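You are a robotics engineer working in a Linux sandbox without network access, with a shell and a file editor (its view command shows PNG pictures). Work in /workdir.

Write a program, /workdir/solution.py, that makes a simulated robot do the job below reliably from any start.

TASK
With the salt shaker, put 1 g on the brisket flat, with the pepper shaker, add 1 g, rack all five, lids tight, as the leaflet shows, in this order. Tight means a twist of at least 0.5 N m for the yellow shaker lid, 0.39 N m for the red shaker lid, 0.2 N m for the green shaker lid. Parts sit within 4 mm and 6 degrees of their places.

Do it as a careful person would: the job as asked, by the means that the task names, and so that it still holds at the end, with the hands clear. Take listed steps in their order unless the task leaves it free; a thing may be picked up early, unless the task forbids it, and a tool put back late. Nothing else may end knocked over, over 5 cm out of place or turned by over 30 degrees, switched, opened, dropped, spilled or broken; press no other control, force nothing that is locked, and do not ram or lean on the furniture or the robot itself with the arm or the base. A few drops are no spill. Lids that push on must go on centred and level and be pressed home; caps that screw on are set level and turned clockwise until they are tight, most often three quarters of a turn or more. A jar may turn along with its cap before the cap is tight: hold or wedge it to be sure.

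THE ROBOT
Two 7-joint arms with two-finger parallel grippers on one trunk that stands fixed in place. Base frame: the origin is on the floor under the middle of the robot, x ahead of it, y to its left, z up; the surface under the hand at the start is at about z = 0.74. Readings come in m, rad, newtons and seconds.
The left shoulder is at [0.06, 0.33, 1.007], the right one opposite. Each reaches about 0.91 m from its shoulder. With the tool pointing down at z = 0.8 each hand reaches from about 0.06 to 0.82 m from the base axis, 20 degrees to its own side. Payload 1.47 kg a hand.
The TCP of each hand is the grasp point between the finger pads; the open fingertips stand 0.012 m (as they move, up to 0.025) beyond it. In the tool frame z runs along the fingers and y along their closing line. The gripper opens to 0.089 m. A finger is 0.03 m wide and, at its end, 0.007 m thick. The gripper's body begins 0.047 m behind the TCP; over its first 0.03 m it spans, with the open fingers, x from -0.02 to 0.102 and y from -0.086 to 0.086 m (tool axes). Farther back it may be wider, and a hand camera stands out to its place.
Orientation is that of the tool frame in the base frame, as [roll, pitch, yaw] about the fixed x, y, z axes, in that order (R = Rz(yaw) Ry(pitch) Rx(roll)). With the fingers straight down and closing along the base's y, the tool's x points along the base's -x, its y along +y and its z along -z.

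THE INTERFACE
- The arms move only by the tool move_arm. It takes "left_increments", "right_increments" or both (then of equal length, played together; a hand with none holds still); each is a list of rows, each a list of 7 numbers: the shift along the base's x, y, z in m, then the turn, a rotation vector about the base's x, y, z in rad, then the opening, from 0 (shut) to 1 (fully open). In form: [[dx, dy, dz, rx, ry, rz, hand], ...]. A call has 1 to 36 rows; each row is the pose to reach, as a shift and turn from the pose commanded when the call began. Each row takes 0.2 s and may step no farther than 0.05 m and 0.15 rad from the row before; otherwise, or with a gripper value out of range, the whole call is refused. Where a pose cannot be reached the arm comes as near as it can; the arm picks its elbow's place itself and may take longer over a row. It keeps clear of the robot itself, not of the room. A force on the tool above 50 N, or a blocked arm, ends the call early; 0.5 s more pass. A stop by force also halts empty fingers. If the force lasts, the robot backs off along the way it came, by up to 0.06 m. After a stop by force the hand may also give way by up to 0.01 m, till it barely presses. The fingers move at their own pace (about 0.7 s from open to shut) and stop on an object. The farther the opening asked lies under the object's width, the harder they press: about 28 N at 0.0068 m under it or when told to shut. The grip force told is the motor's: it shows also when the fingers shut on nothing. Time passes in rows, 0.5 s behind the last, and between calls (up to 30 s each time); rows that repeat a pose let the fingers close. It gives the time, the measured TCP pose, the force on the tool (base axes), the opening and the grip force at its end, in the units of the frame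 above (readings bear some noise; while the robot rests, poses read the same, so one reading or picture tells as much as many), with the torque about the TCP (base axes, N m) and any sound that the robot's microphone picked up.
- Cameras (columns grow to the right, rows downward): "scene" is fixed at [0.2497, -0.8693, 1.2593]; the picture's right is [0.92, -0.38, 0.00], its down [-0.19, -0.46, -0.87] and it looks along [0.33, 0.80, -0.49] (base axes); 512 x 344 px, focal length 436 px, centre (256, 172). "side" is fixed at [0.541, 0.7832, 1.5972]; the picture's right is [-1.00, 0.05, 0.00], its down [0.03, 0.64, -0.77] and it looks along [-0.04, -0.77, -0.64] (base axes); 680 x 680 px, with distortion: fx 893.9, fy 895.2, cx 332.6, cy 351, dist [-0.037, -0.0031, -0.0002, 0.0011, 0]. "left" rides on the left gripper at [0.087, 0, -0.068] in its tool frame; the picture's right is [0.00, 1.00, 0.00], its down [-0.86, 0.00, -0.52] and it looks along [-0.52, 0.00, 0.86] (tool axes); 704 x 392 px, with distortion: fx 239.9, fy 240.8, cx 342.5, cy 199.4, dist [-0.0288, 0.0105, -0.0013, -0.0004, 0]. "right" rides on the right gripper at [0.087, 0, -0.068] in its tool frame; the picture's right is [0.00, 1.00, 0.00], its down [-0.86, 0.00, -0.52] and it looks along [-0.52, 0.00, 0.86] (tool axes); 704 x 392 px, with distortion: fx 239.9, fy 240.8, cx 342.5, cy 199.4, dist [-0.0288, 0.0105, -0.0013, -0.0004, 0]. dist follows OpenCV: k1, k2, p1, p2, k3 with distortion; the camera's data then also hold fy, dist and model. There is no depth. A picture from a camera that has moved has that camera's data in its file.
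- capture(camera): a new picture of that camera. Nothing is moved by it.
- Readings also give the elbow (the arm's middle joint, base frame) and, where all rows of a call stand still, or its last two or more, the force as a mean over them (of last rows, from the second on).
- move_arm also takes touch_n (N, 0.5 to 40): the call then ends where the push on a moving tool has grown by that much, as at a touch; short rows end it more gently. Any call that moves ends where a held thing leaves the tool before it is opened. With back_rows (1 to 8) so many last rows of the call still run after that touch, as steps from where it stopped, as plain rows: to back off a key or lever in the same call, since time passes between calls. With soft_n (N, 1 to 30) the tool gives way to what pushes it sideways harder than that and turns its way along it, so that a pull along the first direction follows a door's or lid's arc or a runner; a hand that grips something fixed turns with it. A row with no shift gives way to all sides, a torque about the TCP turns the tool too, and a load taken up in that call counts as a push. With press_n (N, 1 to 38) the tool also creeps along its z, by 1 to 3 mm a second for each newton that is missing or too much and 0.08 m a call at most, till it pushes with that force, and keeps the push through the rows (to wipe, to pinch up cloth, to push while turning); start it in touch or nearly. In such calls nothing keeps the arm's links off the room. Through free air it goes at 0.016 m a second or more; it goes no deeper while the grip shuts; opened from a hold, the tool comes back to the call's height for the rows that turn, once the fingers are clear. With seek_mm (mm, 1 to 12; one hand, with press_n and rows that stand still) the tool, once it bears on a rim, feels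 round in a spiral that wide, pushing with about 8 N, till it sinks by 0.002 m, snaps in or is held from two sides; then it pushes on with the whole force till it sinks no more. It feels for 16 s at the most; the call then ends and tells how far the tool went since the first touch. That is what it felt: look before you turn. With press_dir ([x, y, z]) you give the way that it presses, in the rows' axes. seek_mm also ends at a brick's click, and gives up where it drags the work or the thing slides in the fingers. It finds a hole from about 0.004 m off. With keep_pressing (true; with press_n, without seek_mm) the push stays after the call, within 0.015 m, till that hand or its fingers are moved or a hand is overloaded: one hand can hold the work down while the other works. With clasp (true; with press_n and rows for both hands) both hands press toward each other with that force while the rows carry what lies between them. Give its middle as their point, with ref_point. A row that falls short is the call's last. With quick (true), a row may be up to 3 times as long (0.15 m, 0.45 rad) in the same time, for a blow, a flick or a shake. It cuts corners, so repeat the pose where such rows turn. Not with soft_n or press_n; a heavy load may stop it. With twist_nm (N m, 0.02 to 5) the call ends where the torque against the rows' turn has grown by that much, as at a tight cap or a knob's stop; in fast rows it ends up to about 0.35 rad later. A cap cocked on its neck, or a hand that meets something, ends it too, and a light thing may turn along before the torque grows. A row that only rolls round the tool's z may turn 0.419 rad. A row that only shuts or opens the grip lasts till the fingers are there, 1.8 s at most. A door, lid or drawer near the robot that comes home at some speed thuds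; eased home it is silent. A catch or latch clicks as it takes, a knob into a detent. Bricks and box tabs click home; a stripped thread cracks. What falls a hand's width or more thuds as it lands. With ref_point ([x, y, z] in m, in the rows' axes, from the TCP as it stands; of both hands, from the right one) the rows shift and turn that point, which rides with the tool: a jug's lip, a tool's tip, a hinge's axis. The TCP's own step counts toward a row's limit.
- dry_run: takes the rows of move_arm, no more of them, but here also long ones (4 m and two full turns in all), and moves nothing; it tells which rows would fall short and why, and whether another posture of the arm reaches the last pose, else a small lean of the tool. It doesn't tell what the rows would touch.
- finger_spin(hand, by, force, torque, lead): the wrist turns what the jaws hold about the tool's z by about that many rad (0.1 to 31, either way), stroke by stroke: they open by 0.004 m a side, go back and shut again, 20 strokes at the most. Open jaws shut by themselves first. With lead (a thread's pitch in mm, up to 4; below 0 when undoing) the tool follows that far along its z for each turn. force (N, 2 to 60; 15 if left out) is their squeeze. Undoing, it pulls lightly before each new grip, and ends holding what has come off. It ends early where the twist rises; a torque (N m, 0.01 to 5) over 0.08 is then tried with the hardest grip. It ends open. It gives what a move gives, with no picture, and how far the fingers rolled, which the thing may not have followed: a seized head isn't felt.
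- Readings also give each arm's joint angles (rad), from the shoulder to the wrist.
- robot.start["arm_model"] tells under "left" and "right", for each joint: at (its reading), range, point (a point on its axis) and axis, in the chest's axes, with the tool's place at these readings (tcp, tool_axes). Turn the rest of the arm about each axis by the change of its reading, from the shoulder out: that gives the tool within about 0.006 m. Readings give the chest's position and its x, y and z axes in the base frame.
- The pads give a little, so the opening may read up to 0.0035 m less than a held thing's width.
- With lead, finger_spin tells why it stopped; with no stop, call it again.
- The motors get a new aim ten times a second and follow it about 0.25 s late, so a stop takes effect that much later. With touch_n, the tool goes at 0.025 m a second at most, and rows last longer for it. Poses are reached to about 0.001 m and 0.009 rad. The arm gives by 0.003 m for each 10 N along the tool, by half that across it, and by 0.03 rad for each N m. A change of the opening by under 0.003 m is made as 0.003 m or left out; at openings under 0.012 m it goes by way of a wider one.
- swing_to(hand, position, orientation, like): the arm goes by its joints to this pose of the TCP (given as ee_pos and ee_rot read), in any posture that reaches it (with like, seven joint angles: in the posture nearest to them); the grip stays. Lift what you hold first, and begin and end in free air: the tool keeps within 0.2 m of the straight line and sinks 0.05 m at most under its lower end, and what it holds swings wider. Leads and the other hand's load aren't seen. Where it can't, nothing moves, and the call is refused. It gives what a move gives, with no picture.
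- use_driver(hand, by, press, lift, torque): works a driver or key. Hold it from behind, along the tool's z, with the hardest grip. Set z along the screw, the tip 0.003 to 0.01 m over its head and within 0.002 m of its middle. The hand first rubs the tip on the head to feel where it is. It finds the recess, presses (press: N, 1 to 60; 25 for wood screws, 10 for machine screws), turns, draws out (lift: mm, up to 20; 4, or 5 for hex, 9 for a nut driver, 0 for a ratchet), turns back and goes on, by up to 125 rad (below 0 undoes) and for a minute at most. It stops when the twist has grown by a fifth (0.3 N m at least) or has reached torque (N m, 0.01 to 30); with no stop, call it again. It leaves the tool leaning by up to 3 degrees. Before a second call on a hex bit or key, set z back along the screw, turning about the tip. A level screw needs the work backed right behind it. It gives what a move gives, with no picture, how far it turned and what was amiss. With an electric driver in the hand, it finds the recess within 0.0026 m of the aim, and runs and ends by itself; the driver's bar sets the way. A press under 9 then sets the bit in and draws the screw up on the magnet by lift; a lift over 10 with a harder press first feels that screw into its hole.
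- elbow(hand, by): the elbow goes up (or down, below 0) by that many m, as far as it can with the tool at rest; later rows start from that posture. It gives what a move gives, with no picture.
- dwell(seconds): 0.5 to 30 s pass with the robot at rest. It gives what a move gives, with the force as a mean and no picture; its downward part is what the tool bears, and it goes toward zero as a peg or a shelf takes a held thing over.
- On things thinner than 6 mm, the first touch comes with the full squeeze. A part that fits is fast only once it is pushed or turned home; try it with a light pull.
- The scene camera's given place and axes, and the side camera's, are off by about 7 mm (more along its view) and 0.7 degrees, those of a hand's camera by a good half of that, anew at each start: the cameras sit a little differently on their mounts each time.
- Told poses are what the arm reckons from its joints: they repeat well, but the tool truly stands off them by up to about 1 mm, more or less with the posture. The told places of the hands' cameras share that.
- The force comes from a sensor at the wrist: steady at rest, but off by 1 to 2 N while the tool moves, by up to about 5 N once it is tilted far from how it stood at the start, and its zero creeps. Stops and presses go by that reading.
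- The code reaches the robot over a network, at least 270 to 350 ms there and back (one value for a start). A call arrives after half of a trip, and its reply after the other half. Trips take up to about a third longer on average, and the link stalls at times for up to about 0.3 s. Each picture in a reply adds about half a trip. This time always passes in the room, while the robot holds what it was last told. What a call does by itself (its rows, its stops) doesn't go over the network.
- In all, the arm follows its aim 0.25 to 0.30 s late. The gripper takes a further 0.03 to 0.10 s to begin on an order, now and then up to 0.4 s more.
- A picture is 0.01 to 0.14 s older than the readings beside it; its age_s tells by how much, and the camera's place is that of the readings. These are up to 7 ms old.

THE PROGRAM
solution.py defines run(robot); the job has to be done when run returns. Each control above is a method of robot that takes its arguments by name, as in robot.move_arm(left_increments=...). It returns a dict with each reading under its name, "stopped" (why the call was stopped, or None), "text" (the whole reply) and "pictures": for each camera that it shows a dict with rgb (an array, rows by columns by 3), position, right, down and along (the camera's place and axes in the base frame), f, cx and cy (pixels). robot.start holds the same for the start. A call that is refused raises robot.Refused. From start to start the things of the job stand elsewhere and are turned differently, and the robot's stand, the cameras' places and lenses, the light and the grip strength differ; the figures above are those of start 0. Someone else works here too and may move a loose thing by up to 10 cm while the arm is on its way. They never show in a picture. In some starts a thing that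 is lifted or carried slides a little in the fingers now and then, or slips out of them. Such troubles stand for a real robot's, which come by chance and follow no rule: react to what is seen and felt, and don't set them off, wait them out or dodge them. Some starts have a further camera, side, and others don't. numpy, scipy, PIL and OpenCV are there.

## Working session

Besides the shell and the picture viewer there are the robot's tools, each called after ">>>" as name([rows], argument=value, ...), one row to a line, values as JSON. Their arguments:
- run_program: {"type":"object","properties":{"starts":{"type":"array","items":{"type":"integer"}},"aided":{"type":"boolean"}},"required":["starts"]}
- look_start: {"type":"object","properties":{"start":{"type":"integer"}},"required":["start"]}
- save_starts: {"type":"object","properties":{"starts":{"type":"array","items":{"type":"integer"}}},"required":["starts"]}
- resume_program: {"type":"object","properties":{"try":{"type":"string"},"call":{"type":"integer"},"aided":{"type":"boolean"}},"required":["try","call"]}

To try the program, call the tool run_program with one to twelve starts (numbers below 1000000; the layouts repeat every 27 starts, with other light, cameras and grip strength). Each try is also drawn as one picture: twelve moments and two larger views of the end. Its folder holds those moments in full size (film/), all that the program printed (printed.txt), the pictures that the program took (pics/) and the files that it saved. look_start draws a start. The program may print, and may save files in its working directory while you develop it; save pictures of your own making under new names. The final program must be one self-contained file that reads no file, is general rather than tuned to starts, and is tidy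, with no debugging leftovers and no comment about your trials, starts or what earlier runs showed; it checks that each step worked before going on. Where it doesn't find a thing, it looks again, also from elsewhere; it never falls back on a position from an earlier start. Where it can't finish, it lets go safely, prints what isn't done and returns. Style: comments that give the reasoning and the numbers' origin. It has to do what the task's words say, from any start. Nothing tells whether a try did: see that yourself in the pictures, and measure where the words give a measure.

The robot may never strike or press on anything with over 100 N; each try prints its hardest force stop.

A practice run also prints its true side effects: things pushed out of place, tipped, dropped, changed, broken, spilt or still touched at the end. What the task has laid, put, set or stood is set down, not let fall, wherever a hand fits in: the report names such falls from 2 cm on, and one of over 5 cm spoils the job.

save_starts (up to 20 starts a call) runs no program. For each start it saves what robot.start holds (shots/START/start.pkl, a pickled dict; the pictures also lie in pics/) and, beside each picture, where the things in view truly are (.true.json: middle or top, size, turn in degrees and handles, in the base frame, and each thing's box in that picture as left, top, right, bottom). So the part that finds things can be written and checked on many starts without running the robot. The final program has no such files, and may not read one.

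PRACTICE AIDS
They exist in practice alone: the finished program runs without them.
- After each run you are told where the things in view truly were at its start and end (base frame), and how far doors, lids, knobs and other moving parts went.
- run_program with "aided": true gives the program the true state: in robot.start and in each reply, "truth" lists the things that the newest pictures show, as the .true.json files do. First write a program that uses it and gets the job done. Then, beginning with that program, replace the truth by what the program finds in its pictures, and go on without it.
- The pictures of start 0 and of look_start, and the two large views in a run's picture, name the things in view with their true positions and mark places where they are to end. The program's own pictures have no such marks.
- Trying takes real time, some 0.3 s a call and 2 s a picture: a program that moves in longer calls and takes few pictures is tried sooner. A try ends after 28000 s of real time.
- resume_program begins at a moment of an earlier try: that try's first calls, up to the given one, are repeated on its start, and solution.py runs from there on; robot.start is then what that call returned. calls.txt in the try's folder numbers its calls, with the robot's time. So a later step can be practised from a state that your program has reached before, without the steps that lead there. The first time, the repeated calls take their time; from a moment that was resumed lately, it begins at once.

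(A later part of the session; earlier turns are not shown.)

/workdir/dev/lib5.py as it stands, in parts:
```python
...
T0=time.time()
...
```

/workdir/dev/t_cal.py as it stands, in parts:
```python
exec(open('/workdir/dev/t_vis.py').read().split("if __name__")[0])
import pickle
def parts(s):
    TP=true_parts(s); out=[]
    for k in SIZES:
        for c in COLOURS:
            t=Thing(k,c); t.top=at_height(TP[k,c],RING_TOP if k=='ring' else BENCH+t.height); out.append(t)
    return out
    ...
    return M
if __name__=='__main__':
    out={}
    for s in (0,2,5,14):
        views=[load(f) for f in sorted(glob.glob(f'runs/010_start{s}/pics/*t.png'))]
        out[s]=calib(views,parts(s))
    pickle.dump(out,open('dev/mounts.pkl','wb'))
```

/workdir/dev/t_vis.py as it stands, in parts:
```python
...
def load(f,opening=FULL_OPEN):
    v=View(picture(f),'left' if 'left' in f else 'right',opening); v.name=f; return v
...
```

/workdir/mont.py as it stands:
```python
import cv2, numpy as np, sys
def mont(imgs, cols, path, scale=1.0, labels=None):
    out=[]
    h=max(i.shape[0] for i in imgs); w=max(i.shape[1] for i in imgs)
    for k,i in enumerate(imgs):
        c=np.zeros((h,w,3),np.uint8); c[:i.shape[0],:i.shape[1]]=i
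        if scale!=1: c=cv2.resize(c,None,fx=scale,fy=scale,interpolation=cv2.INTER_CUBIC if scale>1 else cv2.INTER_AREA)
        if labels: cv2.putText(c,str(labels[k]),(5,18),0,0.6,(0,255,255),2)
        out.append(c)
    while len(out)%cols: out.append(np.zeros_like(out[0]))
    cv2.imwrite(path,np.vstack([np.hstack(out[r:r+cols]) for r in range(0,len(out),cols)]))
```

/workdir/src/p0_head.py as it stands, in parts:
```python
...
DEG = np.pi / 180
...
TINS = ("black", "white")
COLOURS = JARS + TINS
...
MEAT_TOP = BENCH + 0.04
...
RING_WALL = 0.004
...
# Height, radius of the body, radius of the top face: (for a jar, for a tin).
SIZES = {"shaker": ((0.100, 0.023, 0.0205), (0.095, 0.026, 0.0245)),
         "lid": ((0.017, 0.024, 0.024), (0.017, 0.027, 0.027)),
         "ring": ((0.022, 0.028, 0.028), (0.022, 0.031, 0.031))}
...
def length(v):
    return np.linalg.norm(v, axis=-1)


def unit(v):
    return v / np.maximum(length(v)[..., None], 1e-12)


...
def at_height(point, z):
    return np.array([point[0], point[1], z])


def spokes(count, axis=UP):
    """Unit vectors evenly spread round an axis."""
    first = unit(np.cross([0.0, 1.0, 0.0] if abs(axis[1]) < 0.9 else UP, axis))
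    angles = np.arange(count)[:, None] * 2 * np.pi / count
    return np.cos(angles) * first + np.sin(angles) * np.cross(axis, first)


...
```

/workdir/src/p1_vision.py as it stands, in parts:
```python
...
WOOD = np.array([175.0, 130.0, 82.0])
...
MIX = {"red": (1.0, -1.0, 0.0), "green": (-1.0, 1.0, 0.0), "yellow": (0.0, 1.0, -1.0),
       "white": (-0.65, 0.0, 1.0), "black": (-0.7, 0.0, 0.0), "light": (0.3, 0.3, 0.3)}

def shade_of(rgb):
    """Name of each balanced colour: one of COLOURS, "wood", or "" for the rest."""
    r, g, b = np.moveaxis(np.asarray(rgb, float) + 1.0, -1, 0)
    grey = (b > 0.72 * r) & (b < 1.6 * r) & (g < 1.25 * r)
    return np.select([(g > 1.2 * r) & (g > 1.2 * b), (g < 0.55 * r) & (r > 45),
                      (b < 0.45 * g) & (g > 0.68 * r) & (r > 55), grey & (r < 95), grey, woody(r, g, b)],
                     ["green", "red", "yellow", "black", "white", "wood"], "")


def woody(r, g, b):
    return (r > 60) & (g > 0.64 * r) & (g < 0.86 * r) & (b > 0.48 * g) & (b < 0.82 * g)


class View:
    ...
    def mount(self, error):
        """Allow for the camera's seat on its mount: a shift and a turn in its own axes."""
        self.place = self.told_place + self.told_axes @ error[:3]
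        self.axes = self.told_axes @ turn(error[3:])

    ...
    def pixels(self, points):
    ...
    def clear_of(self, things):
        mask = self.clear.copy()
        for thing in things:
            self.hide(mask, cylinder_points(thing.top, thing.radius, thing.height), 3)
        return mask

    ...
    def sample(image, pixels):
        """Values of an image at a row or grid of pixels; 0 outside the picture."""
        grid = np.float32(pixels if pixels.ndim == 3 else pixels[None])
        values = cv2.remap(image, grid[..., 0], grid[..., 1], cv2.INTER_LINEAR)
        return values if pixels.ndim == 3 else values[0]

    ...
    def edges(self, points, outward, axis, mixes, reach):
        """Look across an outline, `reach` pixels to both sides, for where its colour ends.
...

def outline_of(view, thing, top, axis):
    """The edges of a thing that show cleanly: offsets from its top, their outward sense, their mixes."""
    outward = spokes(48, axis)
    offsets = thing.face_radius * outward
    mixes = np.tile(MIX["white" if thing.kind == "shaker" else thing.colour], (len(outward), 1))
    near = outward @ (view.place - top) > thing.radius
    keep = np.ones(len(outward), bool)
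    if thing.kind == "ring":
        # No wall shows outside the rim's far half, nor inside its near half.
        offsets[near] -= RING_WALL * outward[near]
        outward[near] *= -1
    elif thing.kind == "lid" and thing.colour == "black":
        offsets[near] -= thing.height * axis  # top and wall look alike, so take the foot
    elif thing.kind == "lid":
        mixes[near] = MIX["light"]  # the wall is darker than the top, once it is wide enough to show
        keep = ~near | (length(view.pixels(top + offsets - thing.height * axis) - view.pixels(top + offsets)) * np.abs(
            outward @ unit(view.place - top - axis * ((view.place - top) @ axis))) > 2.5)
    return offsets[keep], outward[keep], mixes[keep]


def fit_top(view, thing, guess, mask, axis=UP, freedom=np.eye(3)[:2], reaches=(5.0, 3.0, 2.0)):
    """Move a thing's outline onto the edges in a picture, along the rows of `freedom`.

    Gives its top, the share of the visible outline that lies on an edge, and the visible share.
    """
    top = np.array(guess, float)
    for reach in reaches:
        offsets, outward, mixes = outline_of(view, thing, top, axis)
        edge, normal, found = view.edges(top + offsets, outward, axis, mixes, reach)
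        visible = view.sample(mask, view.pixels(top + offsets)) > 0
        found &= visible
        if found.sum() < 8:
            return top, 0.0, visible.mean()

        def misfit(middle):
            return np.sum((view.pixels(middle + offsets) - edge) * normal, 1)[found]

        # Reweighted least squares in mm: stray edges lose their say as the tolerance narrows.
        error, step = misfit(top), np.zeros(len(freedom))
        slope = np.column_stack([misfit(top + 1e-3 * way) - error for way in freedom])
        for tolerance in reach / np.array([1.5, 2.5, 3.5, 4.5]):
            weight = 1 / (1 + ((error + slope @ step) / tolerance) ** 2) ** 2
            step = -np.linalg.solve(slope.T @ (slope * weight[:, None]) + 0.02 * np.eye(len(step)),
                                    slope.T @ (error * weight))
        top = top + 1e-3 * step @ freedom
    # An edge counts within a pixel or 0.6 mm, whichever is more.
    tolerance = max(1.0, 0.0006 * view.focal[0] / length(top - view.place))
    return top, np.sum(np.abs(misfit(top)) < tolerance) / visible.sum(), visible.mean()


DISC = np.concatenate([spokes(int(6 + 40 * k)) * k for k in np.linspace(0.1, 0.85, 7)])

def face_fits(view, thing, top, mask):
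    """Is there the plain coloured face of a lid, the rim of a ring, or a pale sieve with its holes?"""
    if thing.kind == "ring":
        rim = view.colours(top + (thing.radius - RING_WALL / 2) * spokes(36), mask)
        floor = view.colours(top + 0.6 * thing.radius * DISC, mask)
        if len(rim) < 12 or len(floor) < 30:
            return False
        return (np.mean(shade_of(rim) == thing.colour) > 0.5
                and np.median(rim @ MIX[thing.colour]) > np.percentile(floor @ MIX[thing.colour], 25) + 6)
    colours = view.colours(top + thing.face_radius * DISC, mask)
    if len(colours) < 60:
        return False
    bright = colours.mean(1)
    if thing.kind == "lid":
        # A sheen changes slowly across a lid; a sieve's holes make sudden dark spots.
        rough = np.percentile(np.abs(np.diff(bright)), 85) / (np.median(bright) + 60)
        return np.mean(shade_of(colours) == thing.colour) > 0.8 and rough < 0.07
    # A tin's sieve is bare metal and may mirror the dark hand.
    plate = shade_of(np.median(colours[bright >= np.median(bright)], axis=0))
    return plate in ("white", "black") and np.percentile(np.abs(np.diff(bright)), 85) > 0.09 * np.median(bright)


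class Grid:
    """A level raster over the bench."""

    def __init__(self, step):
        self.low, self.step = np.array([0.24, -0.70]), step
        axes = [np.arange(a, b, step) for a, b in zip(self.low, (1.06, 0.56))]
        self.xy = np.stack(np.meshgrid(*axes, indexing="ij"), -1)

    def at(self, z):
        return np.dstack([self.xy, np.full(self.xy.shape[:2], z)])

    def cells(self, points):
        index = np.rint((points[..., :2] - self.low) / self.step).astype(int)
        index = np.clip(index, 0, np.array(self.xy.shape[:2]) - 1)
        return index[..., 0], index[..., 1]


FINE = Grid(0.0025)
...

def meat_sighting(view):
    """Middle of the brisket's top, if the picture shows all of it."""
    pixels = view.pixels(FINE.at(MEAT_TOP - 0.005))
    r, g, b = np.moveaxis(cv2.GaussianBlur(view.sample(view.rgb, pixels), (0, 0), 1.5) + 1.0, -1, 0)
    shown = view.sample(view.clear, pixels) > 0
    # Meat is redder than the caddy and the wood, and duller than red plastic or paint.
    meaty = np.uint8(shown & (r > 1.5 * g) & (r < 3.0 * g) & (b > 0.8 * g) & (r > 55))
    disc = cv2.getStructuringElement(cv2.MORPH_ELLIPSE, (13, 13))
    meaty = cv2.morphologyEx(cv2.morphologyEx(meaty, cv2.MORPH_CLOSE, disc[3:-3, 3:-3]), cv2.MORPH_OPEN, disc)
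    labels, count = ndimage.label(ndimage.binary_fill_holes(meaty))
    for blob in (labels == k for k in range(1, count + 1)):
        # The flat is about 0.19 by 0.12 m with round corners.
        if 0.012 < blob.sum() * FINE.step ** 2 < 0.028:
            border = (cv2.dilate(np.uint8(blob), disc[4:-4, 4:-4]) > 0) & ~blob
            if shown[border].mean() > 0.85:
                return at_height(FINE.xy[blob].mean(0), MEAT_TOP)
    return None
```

```bash
cd /workdir; cat > dev/t_st.py <<'EOF'
exec(open('/workdir/dev/t_cal.py').read().split("if __name__")[0])
M=pickle.load(open('dev/mounts.pkl','rb'))
import collections
stat=collections.defaultdict(list); crops=[];labs=[]
kinds=sys.argv[1].split(',')
for s in (0,2,5,14):
    P=parts(s)
    for f in sorted(glob.glob(f'runs/010_start{s}/pics/*t.png')):
        v=load(f); v.mount(M[s][v.hand])
        for t in P:
            if t.kind not in kinds: continue
            m=v.clear_of([o for o in P if o is not t and o.kind=='shaker' and length(o.top-v.place)<length(t.top-v.place)])
            top,match,vis=fit_top(v,t,t.top,m)
            if vis<0.9: continue
            ff=face_fits(v,t,top,v.clear)
            # radial offset of edges
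            off,outw,mix=outline_of(v,t,top,UP); e,n,fd=v.edges(top+off,outw,UP,mix,2.0)
            sc=np.sum((v.pixels(top+off+1e-3*outw)-v.pixels(top+off))*n,1)
            d=np.median((np.sum((e-v.pixels(top+off))*n,1)/sc)[fd]) if fd.any() else np.nan
            stat[t.kind,t.colour].append((match,ff,d,length(top-t.top)*1e3))
            if match<0.68 or not ff:
                px=v.pixels(t.top); im=cv2.getRectSubPix(np.clip(v.rgb,0,255).astype(np.uint8)[...,::-1].copy(),(80,80),tuple(px))
                im=cv2.resize(im,None,fx=2,fy=2,interpolation=cv2.INTER_CUBIC)
                for p in v.pixels(top+off): cv2.circle(im,tuple(np.int32((p-px+40)*2)),0,(255,0,255),1)
                crops.append(im); labs.append(f'{s}{t.colour[0]} {match:.2f} {int(ff)}')
for k,L in stat.items():
    L=np.array(L,float); print(k,len(L),'match',np.percentile(L[:,0],[10,50]).round(2),'face',L[:,1].mean().round(2),'dr mm',np.nanpercentile(L[:,2],[25,50,75]).round(2),'err',np.percentile(L[:,3],[50,90]).round(2))
print(len(crops))
mont(crops[:60],10,'v/a.png',labels=labs)
EOF
python3 dev/t_st.py shaker
```

```text
Traceback (most recent call last):
  File "/workdir/dev/t_st.py", line 1, in <module>
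    exec(open('/workdir/dev/t_cal.py').read().split("if __name__")[0])
    ~~~~^^^^^^^^^^^^^^^^^^^^^^^^^^^^^^^^^^^^^^^^^^^^^^^^^^^^^^^^^^^^^^
  File "<string>", line 1
    exec(open('/workdir/dev/t_vis.py').read().split("
                                                    ^
SyntaxError: unterminated string literal (detected at line 1)
```

View /workdir/v/a.png

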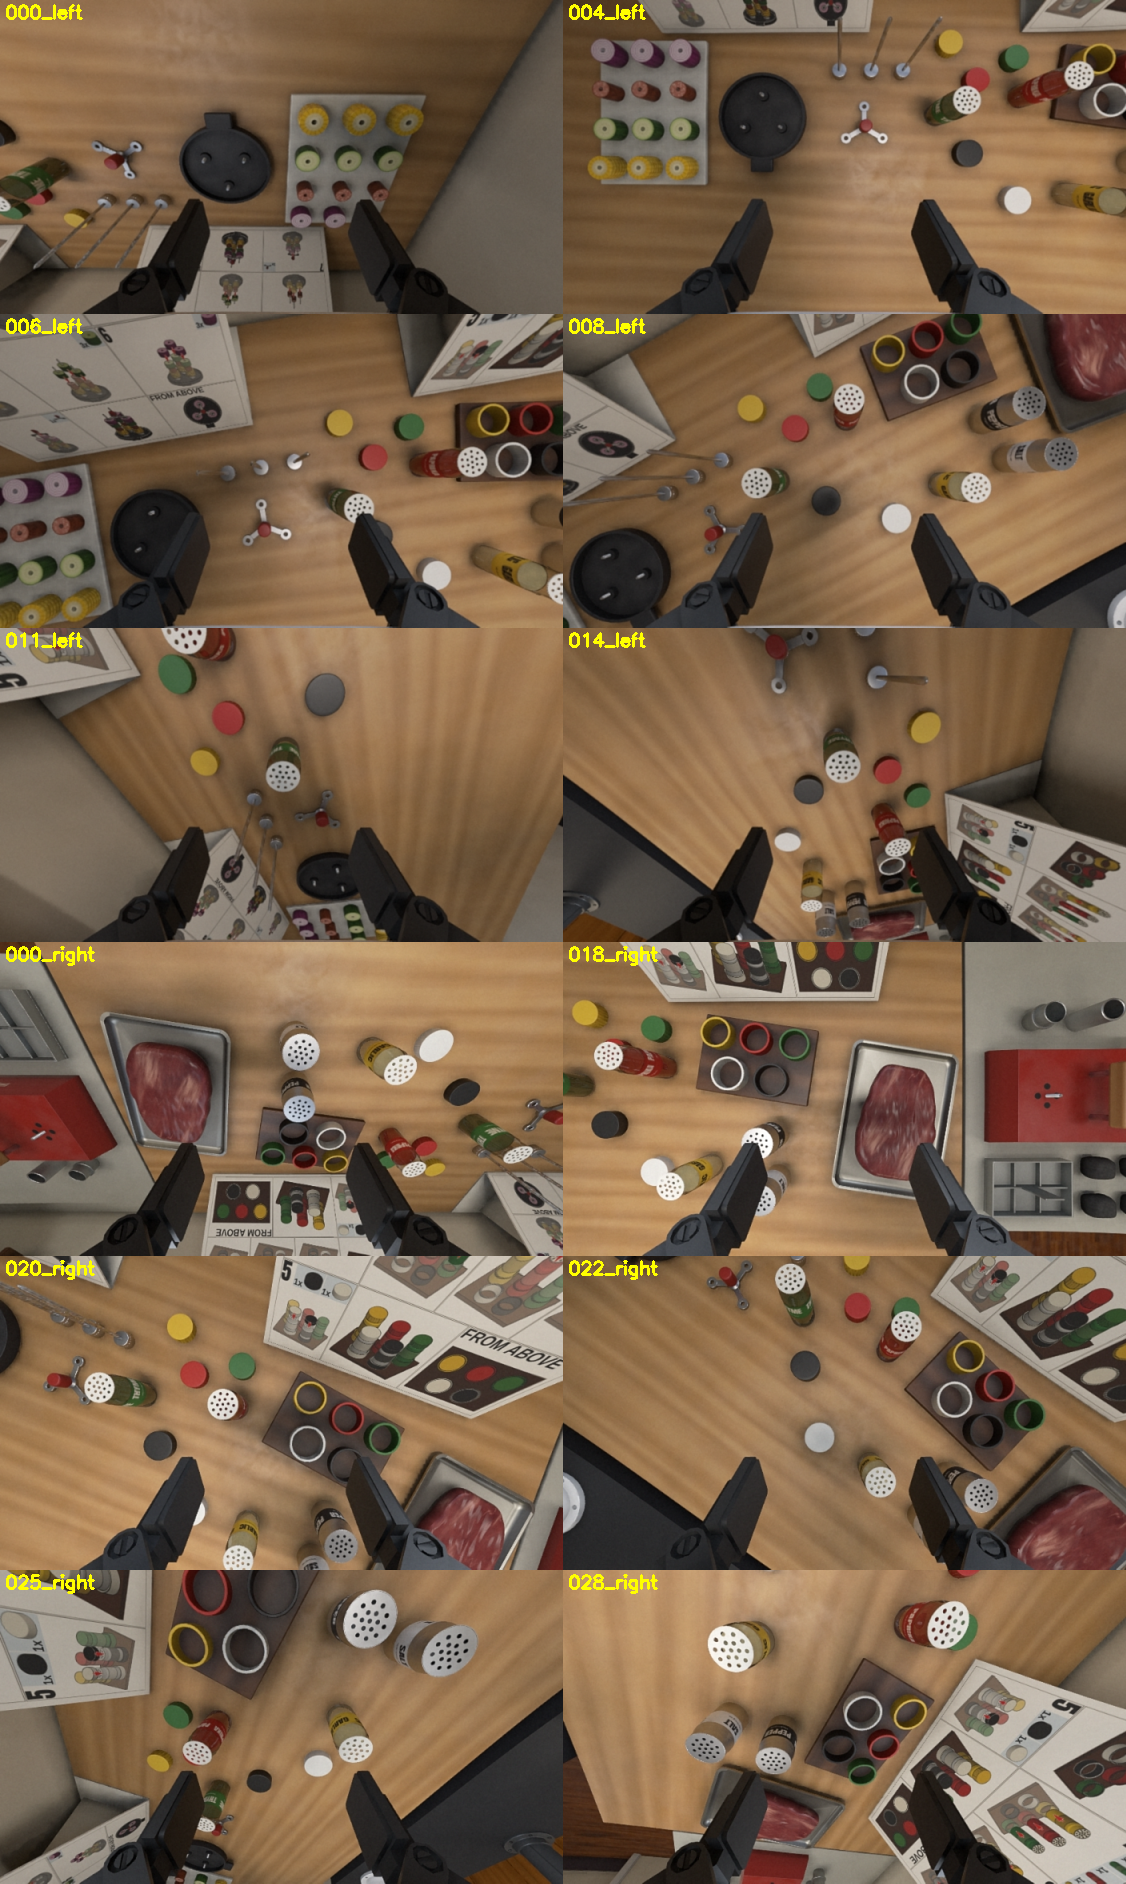

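```bash
cd /workdir; python3 - <<'EOF'
a=open('dev/t_vis.py').read().split("if __name__")[0]
b=open('dev/t_cal.py').read()
b=b[b.index('import pickle'):b.index("if __name__=='__main__'")]
open('dev/tl.py','w').write(a+b)
s=open('dev/t_st.py').read().split('\n',1)[1]
open('dev/t_st.py','w').write("exec(open('/workdir/dev/tl.py').read())\n"+s)
EOF
python3 dev/t_st.py shaker
```

```text
('shaker', 'green') 22 match [0.52 0.61] face 0.91 dr mm [0.52 0.64 0.73] err [0.83 3.92]
('shaker', 'yellow') 28 match [0.53 0.69] face 1.0 dr mm [0.64 0.74 0.84] err [1.25 2.29]
('shaker', 'black') 19 match [0.95 1.  ] face 1.0 dr mm [-0.3  -0.27 -0.18] err [0.8  2.98]
('shaker', 'white') 27 match [0.82 1.  ] face 1.0 dr mm [-0.38 -0.34 -0.24] err [1.3  2.85]
('shaker', 'red') 28 match [0.52 0.61] face 1.0 dr mm [0.56 0.67 0.81] err [0.91 1.79]
52
```

```bash
cd /workdir; sed -i 's/(0.100, 0.023, 0.0205), (0.095, 0.026, 0.0245)/(0.100, 0.023, 0.0212), (0.095, 0.026, 0.0242)/' src/p0_head.py
cat > dev/t_h.py <<'EOF'
exec(open('/workdir/dev/tl.py').read())
# free BA: positions, heights by class, radii by class, mounts
M=pickle.load(open('dev/mounts.pkl','rb'))
for s in (0,2,5,14):
    P=parts(s); T0={id(t):t.top.copy() for t in P}
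    views=[load(f) for f in sorted(glob.glob(f'runs/010_start{s}/pics/*t.png'))]
    x=np.r_[M[s]['left'],M[s]['right'],np.zeros(45)]
    def apply(x):
        for v in views: v.mount(x[:6] if v.hand=='left' else x[6:12])
        for i,t in enumerate(P): t.top=T0[id(t)]+x[12+3*i:15+3*i]
    for it in range(3):
        apply(x); obs=[]
        for v in views:
            for t in P:
                m=v.clear_of([o for o in P if o is not t and o.kind=='shaker' and length(o.top-v.place)<length(t.top-v.place)])
                top,match,vis=fit_top(v,t,t.top,m,reaches=(3,2))
                if match>0.75 and vis>0.8: obs.append((v,t,v.pixels(top)))
        def res(x):
            apply(x); return np.r_[np.concatenate([v.pixels(t.top)-px for v,t,px in obs]),x[:12]*20,x[12:]*10]
        x=least_squares(res,x,loss='cauchy',f_scale=0.5,x_scale=0.005).x
    r=res(x)[:2*len(obs)].reshape(-1,2)
    print(s,len(obs),'rms',np.sqrt(np.mean(r**2)).round(2),np.median(np.abs(r)).round(2),'L',np.r_[x[:3]*1e3,x[3:6]/DEG].round(2),'R',np.r_[x[6:9]*1e3,x[9:12]/DEG].round(2))
    print('  ',' '.join(f"{t.colour[0]}{t.kind[0]}{np.round(x[12+3*i:15+3*i]*1e3,1)}" for i,t in enumerate(P)))
    for v in views:
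        rr=np.array([q for q,o in zip(r,obs) if o[0] is v])
        if len(rr): print('     ',v.name[-13:-4],len(rr),rr.mean(0).round(2),rr.std(0).round(2),json.load(open(v.name[:-4]+'.json')).get('age_s'),end=';')
    print()
EOF
python3 dev/t_h.py
```

```text
0 94 rms 0.37 0.16 L [-3.03  1.04 -6.49  0.42 -0.12 -0.38] R [ 0.57 -0.3  -2.8   0.36 -0.24 -0.24]
   gs[0.  0.9 2.9] rs[-0.4  1.7  2.7] ys[1.  1.6 2.6] bs[0.6 2.5 2.9] ws[1.6 2.  3.1] gl[-0.2  1.2  2.3] rl[0.1 0.8 2.2] yl[-1.   0.9  2.9] bl[0.  1.  2.7] wl[0.4 1.5 2.3] gr[0.9 1.8 1.7] rr[0.3 1.7 2.9] yr[-0.   1.7  3. ] br[-0. -0.  0.] wr[-0.8  0.7  2.8]
      /000_left 1 [-0.15 -0.45] [0. 0.] 0.039;      000_right 10 [-0.41  0.25] [0.33 0.36] 0.044;      /004_left 6 [ 0.34 -0.09] [0.19 0.09] 0.023;      /006_left 7 [-0.02 -0.02] [0.08 0.05] 0.029;      /008_left 12 [-0.2  0. ] [0.14 0.15] 0.049;      /011_left 5 [1.26 0.65] [0.12 0.15] 0.024;      /014_left 8 [-0.   -0.07] [0.21 0.11] 0.026;      018_right 8 [-0.17  0.16] [0.21 0.14] 0.023;      020_right 10 [-0.07  0.11] [0.14 0.11] 0.049;      022_right 10 [ 0.2  -0.25] [0.23 0.19] 0.028;      025_right 10 [ 0.56 -0.22] [0.24 0.21] 0.032;      028_right 7 [-0.16  0.04] [0.23 0.16] 0.027;
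2 110 rms 0.34 0.17 L [ 3.19 -6.78 -4.59 -0.02 -0.16  0.03] R [-2.11  1.2   6.56 -0.24  0.22 -0.17]
   gs[-0.1 -0.1 -1.8] rs[ 0.4  0.4 -1.2] ys[-0.3 -0.4 -1.3] bs[-0.5 -0.5 -1.4] ws[ 0.1 -1.1 -1.4] gl[ 0.7  0.3 -2.7] rl[ 0.3  0.  -2.8] yl[ 0.3  0.7 -2.6] bl[ 0.2  0.4 -1.9] wl[-0.5 -0.2 -1.8] gr[ 1.5 -0.2 -2. ] rr[ 0.6  0.3 -1.6] yr[-0.1  0.3 -1.6] br[ 0.  0. -0.] wr[-0.7 -1.4 -1.6]
      /000_left 11 [-0.13  0.06] [0.13 0.11] 0.037;      000_right 9 [ 0.18 -0.08] [0.15 0.22] 0.042;      /004_left 10 [-0.23  0.07] [0.21 0.15] 0.021;      /006_left 9 [-0.   -0.03] [0.24 0.08] 0.033;      /009_left 11 [ 0.2  -0.19] [0.18 0.14] 0.024;      /011_left 6 [-0.64 -0.12] [0.94 0.14] 0.024;      /014_left 9 [0.46 0.16] [0.08 0.04] 0.038;      017_right 10 [ 0.2  -0.05] [0.24 0.1 ] 0.029;      020_right 9 [-0.35 -0.07] [0.16 0.12] 0.024;      022_right 11 [-0.27  0.28] [0.13 0.1 ] 0.039;      025_right 10 [0.07 0.03] [0.13 0.14] 0.043;      028_right 5 [ 0.76 -0.66] [0.18 0.15] 0.023;
5 116 rms 0.36 0.16 L [ 0.02  1.17  3.09  0.01 -0.42 -0.56] R [ 3.86  0.9  -3.58  0.53 -0.01  0.08]
   gs[0.  0.1 0.2] rs[-0.2 -1.3 -0.3] ys[-0.2 -0.8 -0.1] bs[ 0.1 -0.8 -0.1] ws[ 0.4 -0.8  0. ] gl[ 1.  -0.2 -1.3] rl[ 0.4  0.6 -1.1] yl[ 1.   0.2 -1.1] bl[-0.   0.2 -0.7] wl[ 0.1 -0.2 -1.2] gr[ 1.4 -0.8 -0.1] rr[ 1.3 -0.5 -0.3] yr[ 1.  -0.2 -0.4] br[ 0. -0.  0.] wr[-0.  -1.4 -0.6]
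      /000_left 9 [-0.11  0.09] [0.17 0.08] 0.045;      000_right 9 [ 0.29 -1.09] [0.13 0.22] 0.027;      /004_left 10 [-0.18  0.25] [0.13 0.12] 0.028;      /006_left 10 [ 0.16 -0.14] [0.3  0.13] 0.048;      /009_left 12 [-0.01 -0.44] [0.06 0.14] 0.049;      /011_left 8 [-0.06  0.1 ] [0.22 0.07] 0.025;      /014_left 9 [0.48 0.07] [0.09 0.06] 0.054;      018_right 10 [-0.03 -0.19] [0.13 0.08] 0.041;      020_right 11 [-0.07  0.15] [0.14 0.15] 0.032;      022_right 11 [-0.06  0.7 ] [0.09 0.1 ] 0.044;      025_right 11 [0.21 0.05] [0.29 0.13] 0.039;      028_right 6 [-0.07 -0.26] [0.18 0.1 ] 0.031;
14 112 rms 0.29 0.16 L [-3.56  1.43  2.44  0.03  0.15 -0.12] R [ 0.53 -0.22 -3.77  0.08  0.36 -0.21]
   gs[0.1 1.6 1.6] rs[0.4 0.6 0.8] ys[ 0.9 -0.3  1.7] bs[1.6 0.6 1.4] ws[1.7 1.2 0.5] gl[0.3 1.8 0.5] rl[0.8 0.9 0.6] yl[0.2 1.4 0.3] bl[0.9 1.3 1.4] wl[1.3 1.2 0.7] gr[1.3 0.4 1. ] rr[1.6 0.8 1.3] yr[1.9 1.2 1.2] br[-0.  0.  0.] wr[1.5 2.8 1.2]
      /000_left 12 [0.06 0.03] [0.12 0.16] 0.036;      000_right 10 [-0.14 -0.21] [0.12 0.16] 0.02;      /004_left 9 [0.07 0.05] [0.11 0.12] 0.044;      /006_left 9 [ 0.07 -0.1 ] [0.1  0.09] 0.037;      /009_left 11 [-0.37 -0.3 ] [0.21 0.16] 0.025;      /011_left 7 [0.09 0.64] [0.16 0.21] 0.021;      /014_left 13 [0.02 0.03] [0.2  0.12] 0.032;      017_right 6 [-0.07 -0.33] [0.17 0.2 ] 0.031;      020_right 8 [-0.3   0.37] [0.24 0.2 ] 0.022;      023_right 11 [0.26 0.32] [0.18 0.21] 0.017;      025_right 11 [ 0.3  -0.05] [0.37 0.16] 0.039;      028_right 5 [-0.08 -0.25] [0.22 0.14] 0.023;
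```

```bash
cd /workdir; python3 dev/t_st.py shaker,lid,ring
```

```text
('lid', 'yellow') 36 match [1. 1.] face 0.97 dr mm [-0.18 -0.11 -0.03] err [0.57 1.84]
('shaker', 'green') 22 match [1. 1.] face 0.95 dr mm [0.12 0.21 0.39] err [0.96 3.29]
('shaker', 'yellow') 28 match [1. 1.] face 1.0 dr mm [0.05 0.15 0.28] err [0.93 2.45]
('shaker', 'black') 19 match [1. 1.] face 1.0 dr mm [-0.02  0.02  0.11] err [0.89 2.9 ]
('shaker', 'white') 27 match [1. 1.] face 1.0 dr mm [-0.1  -0.04  0.04] err [1.32 2.77]
('lid', 'black') 33 match [1. 1.] face 0.85 dr mm [-0.58 -0.4  -0.28] err [0.82 2.46]
('lid', 'white') 27 match [1. 1.] face 1.0 dr mm [-0.07 -0.01  0.04] err [0.92 2.26]
('ring', 'green') 30 match [0.91 0.98] face 0.57 dr mm [0.04 0.11 0.14] err [1.22 2.5 ]
('ring', 'red') 36 match [1. 1.] face 0.94 dr mm [0.04 0.05 0.09] err [0.86 2.36]
('ring', 'white') 37 match [1. 1.] face 1.0 dr mm [0.   0.04 0.06] err [1.7  3.53]
('shaker', 'red') 28 match [1. 1.] face 1.0 dr mm [0.07 0.23 0.35] err [0.88 1.82]
('lid', 'green') 35 match [0.95 1.  ] face 1.0 dr mm [-0.34 -0.27 -0.22] err [0.63 2.  ]
('lid', 'red') 31 match [0.98 1.  ] face 0.97 dr mm [-0.34 -0.29 -0.22] err [0.7  1.73]
('ring', 'yellow') 34 match [1. 1.] face 0.18 dr mm [0.03 0.05 0.08] err [0.65 2.94]
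('ring', 'black') 33 match [0.61 0.67] face 0.3 dr mm [-0.28 -0.22 -0.16] err [5.14 7.1 ]
80
```

View /workdir/v/a.png

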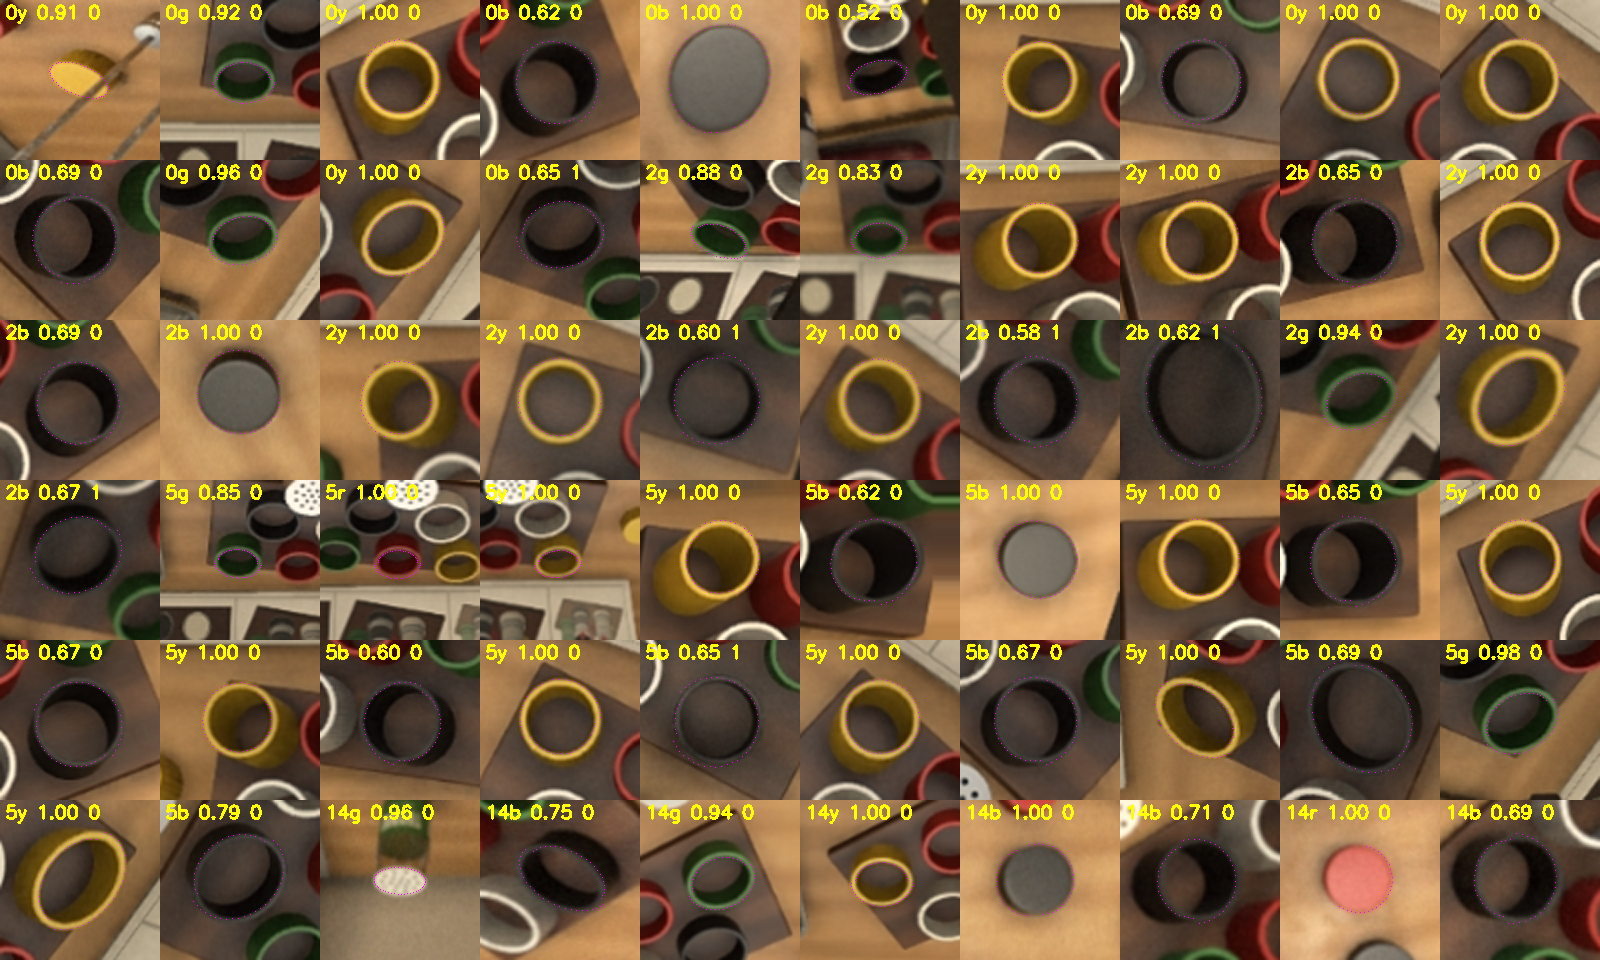

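```bash
cd /workdir; python3 - <<'EOF'
s=open('src/p1_vision.py').read()
a=s.index('def shade_of'); b=s.index('def woody')
s=s[:a]+'''def shade_of(rgb, light=1.0):
    """Name of each balanced colour: one of COLOURS, or "" for wood and the rest.

    A sheen adds to all channels alike, so hues go by the channels' differences.
    """
    r, g, b = np.moveaxis(np.asarray(rgb, float), -1, 0)
    warm, ochre = r - g, g - b
    grey = (np.abs(warm) < 6 + 0.12 * r) & (ochre < 6 + 0.17 * r)
    return np.select([(warm < -2 - 0.08 * g) & (ochre > 3), (warm > 12 + 0.22 * r) & (ochre < 0.45 * warm),
                      (ochre > 1.6 * warm) & (ochre > 10 + 0.25 * r), grey & (r < 0.75 * light * WOOD[0]), grey],
                     ["green", "red", "yellow", "black", "white"], "")


'''+s[b:]
a=s.index('def outline_of'); b=s.index('def fit_top')
s=s[:a]+'''def outline_of(view, thing, top, axis):
    """The edges of a thing that show cleanly: offsets from its top, their outward sense, their mixes."""
    outward = spokes(48, axis)
    offsets = thing.face_radius * outward
    mixes = np.tile(MIX["white" if thing.kind == "shaker" else thing.colour], (len(outward), 1))
    towards = view.place - top
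    near = outward @ towards > thing.radius
    wall_shows = (length(view.pixels(top + offsets - thing.height * axis) - view.pixels(top + offsets))
                  * np.abs(outward @ unit(towards - axis * (towards @ axis)))) > 2.5
    keep = np.ones(len(outward), bool)
    if thing.kind == "ring":
        # No wall shows outside the rim's far half, nor inside its near half.  The black
        # ring's rim is as grey as the caddy, so there the feet of the walls serve.
        inner = ~near if thing.colour == "black" else near
        offsets[inner] -= RING_WALL * outward[inner]
        outward[inner] *= -1
        if thing.colour == "black":
            offsets, keep = offsets - thing.height * axis, wall_shows
    elif thing.kind == "lid" and thing.colour == "black":
        offsets[near] -= thing.height * axis  # top and wall look alike, so take the foot
    elif thing.kind == "lid":
        mixes[near] = MIX["light"]  # the wall is darker than the top
        keep = ~near | wall_shows
    return offsets[keep], outward[keep], mixes[keep]


'''+s[b:]
s=s.replace('''        offsets, outward, mixes = outline_of(view, thing, top, axis)
        edge,''','''        offsets, outward, mixes = outline_of(view, thing, top, axis)
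        if len(offsets) < 12:
            return top, 0.0, 0.0
        edge,''')
a=s.index('def face_fits'); b=s.index('class Grid')
s=s[:a]+'''def face_fits(view, thing, top, mask):
    """Is there the plain coloured face of a lid, the rim of a ring, or a pale sieve with its holes?"""
    if thing.kind == "ring":
        rim = view.colours(top + (thing.radius - RING_WALL / 2) * spokes(36), mask)
        floor = view.colours(top + 0.6 * thing.radius * DISC, mask)
        if len(rim) < 12 or len(floor) < 30:
            return False
        return thing.colour == "black" or (
            np.mean(shade_of(rim, 0.6) == thing.colour) > 0.4
            and np.median(rim @ MIX[thing.colour]) > np.percentile(floor @ MIX[thing.colour], 25) + 6)
    colours = view.colours(top + thing.face_radius * DISC, mask)
    around = view.colours(top + 1.5 * thing.radius * spokes(24), mask)
    if len(colours) < 60 or len(around) < 6:
        return False
    bright = colours.mean(1)
    jumps = np.percentile(np.abs(np.diff(bright)), 85)
    if thing.kind == "lid":
        # A sheen changes slowly across a lid; a sieve's holes make sudden dark spots.
        # Black and white are told apart against the bench, which shares the lid's light.
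        shades = shade_of(colours, np.percentile(around[:, 0], 75) / WOOD[0])
        wanted = TINS if thing.placed and thing.colour in TINS else thing.colour
        return np.mean(np.isin(shades, wanted)) > 0.8 and jumps < 0.07 * (np.median(bright) + 60)
    # A tin's sieve is bare metal and may mirror the dark hand.
    plate = shade_of(np.median(colours[bright >= np.median(bright)], axis=0))
    return plate in TINS and jumps > 0.09 * np.median(bright)


'''+s[b:]
a=s.index('def meat_sighting')
s=s[:a]+'''def meat_sighting(view):
    """Middle of the brisket's top, if the picture shows all of it."""
    pixels = view.pixels(FINE.at(MEAT_TOP - 0.005))
    r, g, b = np.moveaxis(cv2.GaussianBlur(view.sample(view.rgb, pixels), (0, 0), 1.5), -1, 0)
    shown = np.pad(view.sample(view.clear, pixels)[1:-1, 1:-1], 1) > 0
    # Meat is redder than the caddy, and has less ochre in it than the bench and the floor.
    meaty = np.uint8(shown & (r - g > 28) & (g - b < 0.35 * (r - g)))
    disc = cv2.getStructuringElement(cv2.MORPH_ELLIPSE, (17, 17))
    meaty = ndimage.binary_fill_holes(cv2.morphologyEx(meaty, cv2.MORPH_CLOSE, np.ones((5, 5), np.uint8)))
    labels, count = ndimage.label(cv2.morphologyEx(np.uint8(meaty), cv2.MORPH_OPEN, disc))
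    for blob in (labels == k for k in range(1, count + 1)):
        # The flat is about 0.19 by 0.12 m with round corners.
        if 0.014 < blob.sum() * FINE.step ** 2 < 0.028:
            border = (cv2.dilate(np.uint8(blob), np.ones((7, 7), np.uint8)) > 0) & ~blob
            if shown[border].mean() > 0.85:
                return at_height(FINE.xy[blob].mean(0), MEAT_TOP)
    return None


'''
open('src/p1_vision.py','w').write(s)
s=open('src/p0_head.py').read()
s=s.replace('(0.100, 0.023, 0.0212)','(0.100, 0.023, 0.0214)').replace('"lid": ((0.017, 0.024, 0.024), (0.017, 0.027, 0.027))','"lid": ((0.017, 0.024, 0.0238), (0.017, 0.027, 0.0268))')
open('src/p0_head.py','w').write(s)
EOF
python3 dev/t_st.py shaker,lid,ring; python3 dev/t_vis.py
```

```text
('lid', 'yellow') 36 match [1. 1.] face 1.0 dr mm [0.03 0.06 0.15] err [0.57 1.88]
('shaker', 'green') 22 match [1. 1.] face 0.91 dr mm [-0.08  0.07  0.23] err [0.96 3.14]
('shaker', 'yellow') 28 match [1. 1.] face 1.0 dr mm [-0.16 -0.03  0.1 ] err [0.96 2.49]
('shaker', 'black') 19 match [1. 1.] face 1.0 dr mm [-0.02  0.02  0.11] err [0.89 2.9 ]
('shaker', 'white') 27 match [1. 1.] face 1.0 dr mm [-0.1  -0.04  0.04] err [1.32 2.77]
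('lid', 'black') 33 match [1. 1.] face 1.0 dr mm [-0.39 -0.25 -0.08] err [0.73 2.36]
('lid', 'white') 27 match [1. 1.] face 1.0 dr mm [0.1  0.14 0.23] err [0.93 2.26]
('ring', 'green') 30 match [0.91 0.98] face 0.93 dr mm [0.04 0.11 0.14] err [1.22 2.5 ]
('ring', 'red') 36 match [1. 1.] face 1.0 dr mm [0.04 0.05 0.09] err [0.86 2.36]
('ring', 'white') 37 match [1. 1.] face 1.0 dr mm [0.   0.04 0.06] err [1.7  3.53]
('shaker', 'red') 28 match [1. 1.] face 1.0 dr mm [-0.13  0.04  0.15] err [0.83 1.85]
('lid', 'green') 35 match [0.96 1.  ] face 1.0 dr mm [-0.14 -0.09 -0.04] err [0.6  2.02]
('lid', 'red') 31 match [0.98 1.  ] face 1.0 dr mm [-0.15 -0.1  -0.03] err [0.7  1.73]
('ring', 'yellow') 34 match [1. 1.] face 1.0 dr mm [0.03 0.05 0.08] err [0.65 2.94]
('ring', 'black') 34 match [0.7 1. ] face 1.0 dr mm [-0.03  0.    0.01] err [1.05 2.67]
7
0 /000_left 1.6s yL | M None
0 000_right 1.9s rS/0.7 yS gS!15 bS wS bS!278/0.6 bS!429/0.7 rL yL bL wL rR yR/0.6 bR/0.7 | M [-5.  7.]
0 /004_left 1.6s gS rS gL rL/0.8 yL bL wL yR/0.8 wR/0.7 | M None
0 /006_left 1.6s rS gL rL yL rR yR wR | M None
0 /008_left 1.6s yS gS rS wS bS gL rL yL bL wL/0.7 rR yR wR | M None
0 /011_left 1.5s gS gL/0.8 rL yL bL | M None
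0 /014_left 1.4s yS gS rS/0.6 wS!124/0.7 bS!253/0.4 bS bS!151 gL rL yL bL wL | M None
0 018_right 1.7s rS yS/0.5 gL yL wL/0.8 gR rR yR bR wR | M None
0 020_right 1.9s rS gS bS/0.6 gL rL yL bL/0.8 gR rR yR wR | M None
0 022_right 1.8s yS gS rS rS!211/0.8 rL bL wL gR rR yR wR | M None
0 025_right 1.7s rS yS/0.8 wS bS bS!127 gL yL bL wL rR/0.7 yR | M None
0 028_right 1.8s yS rS rS!212 wS bS/0.8 bS!140 gR rR yR | M None
2 /000_left 1.9s gS yS rS bS wS gL rL rL!266/0.7 yL bL wL wR/0.6 | M None
2 000_right 1.8s gS yS wS bS rL bL wL gR/0.8 rR | M [-9.  1.]
2 /004_left 1.6s yS bS gL rL yL bL wL rR yR wR | M None
2 /006_left 1.6s rS yS gL rL yL wL/0.7 gR rR yR wR | M None
2 /009_left 1.5s yS gS/0.7 rS wS gL rL yL bL wL gR/0.6 rR yR wR | M [-1. 21.]
2 /011_left 1.5s gS rS gL rL yL bL wL/0.6 | M None
2 /014_left 1.8s yS rS wS wS!186 gL rL yL bL wL | M [ 5. 21.]
2 017_right 1.7s yS wS bS/0.8 wS!250 gL rL yL gR rR yR | M [ 6. -1.]
2 020_right 1.7s yS/0.6 wS/0.8 gL rL yL bL gR rR yR | M None
2 022_right 1.7s gS yS bS gL rL bL wL gR rR yR | M None
2 025_right 1.7s yS/0.8 rS wS bS!467/0.7 wS!153 gL yL bL wL/0.7 rR yR bR | M None
2 028_right 1.9s yS/0.8 yS!199 wS wS!143 gL/0.6 gR rR yR | M None
5 /000_left 1.7s rS yS bS wS gL rL yL bL wL | M None
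5 000_right 1.7s rS yS gS/0.8 bS wS wS!125 bL/0.7 wL rR yR | M None
5 /004_left 1.8s yS gS bS/0.7 gL/0.7 rL yL bL wL rR yR | M None
5 /006_left 1.7s gS bS/0.6 wS gL rL yL bL rR yR | M None
5 /009_left 1.7s rS yS gS wS bS/0.6 gL rL yL bL wL rR yR | M None
5 /011_left 1.9s yS gS gL rL yL bL wL yR | M None
5 /014_left 1.9s rS yS/0.7 bS wS wS!149/0.6 gL rL yL bL wL yR | M None
5 018_right 2.0s rS bS wS gL yL wL gR rR yR bR wR | M [-1.  3.]
5 020_right 1.8s yS gS/0.8 rS/0.8 wS gL rL yL bL wL gR rR yR wR | M None
5 022_right 1.9s yS rS rS!217 bS wS rL/0.7 yL bL wL gR rR yR bR wR | M [-5. 11.]
5 025_right 2.1s yS rS bS wS wS!93 gL yL bL/0.8 wL rR yR bR | M None
5 028_right 1.7s rS/0.7 rS!219 wS wS!84 gR rR yR bR wR | M [-2.  1.]
14 /000_left 1.8s yS rS!158 bS wS!199/0.7 gL rL yL bL wL rR yR wR | M None
14 000_right 1.8s yS wS bS rL wL gR rR yR wR | M [-14.   6.]
14 /004_left 1.6s rS gL rL yL bL wL rR | M None
14 /006_left 2.0s rS gS gL rL yL bL/0.8 gR rR yR wR | M None
14 /009_left 2.3s rS gS bS/0.8 wS gL rL yL bL/0.7 wL rR yR bR | M None
14 /011_left 2.3s yS rS gL rL yL bL wL | M None
14 /014_left 2.2s yS rS gS wS wS!254/0.6 gL rL yL bL wL gR rR yR | M None
14 017_right 1.9s gL wL gR rR yR wR | M [4. 4.]
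14 020_right 1.8s rS gL rL yL bL wL/0.8 gR rR yR wR | M None
14 023_right 1.9s yS rS bS wS wS!209 gL/0.7 rL bL wL rR yR bR wR | M None
14 025_right 1.8s yS gS bS!172/0.7 wS/0.8 bS wS!226 gL bL!304/0.8 wL gR rR yR bR | M None
14 028_right 2.0s wS/0.7 wS!212 gR rR yR bR wR | M None
```

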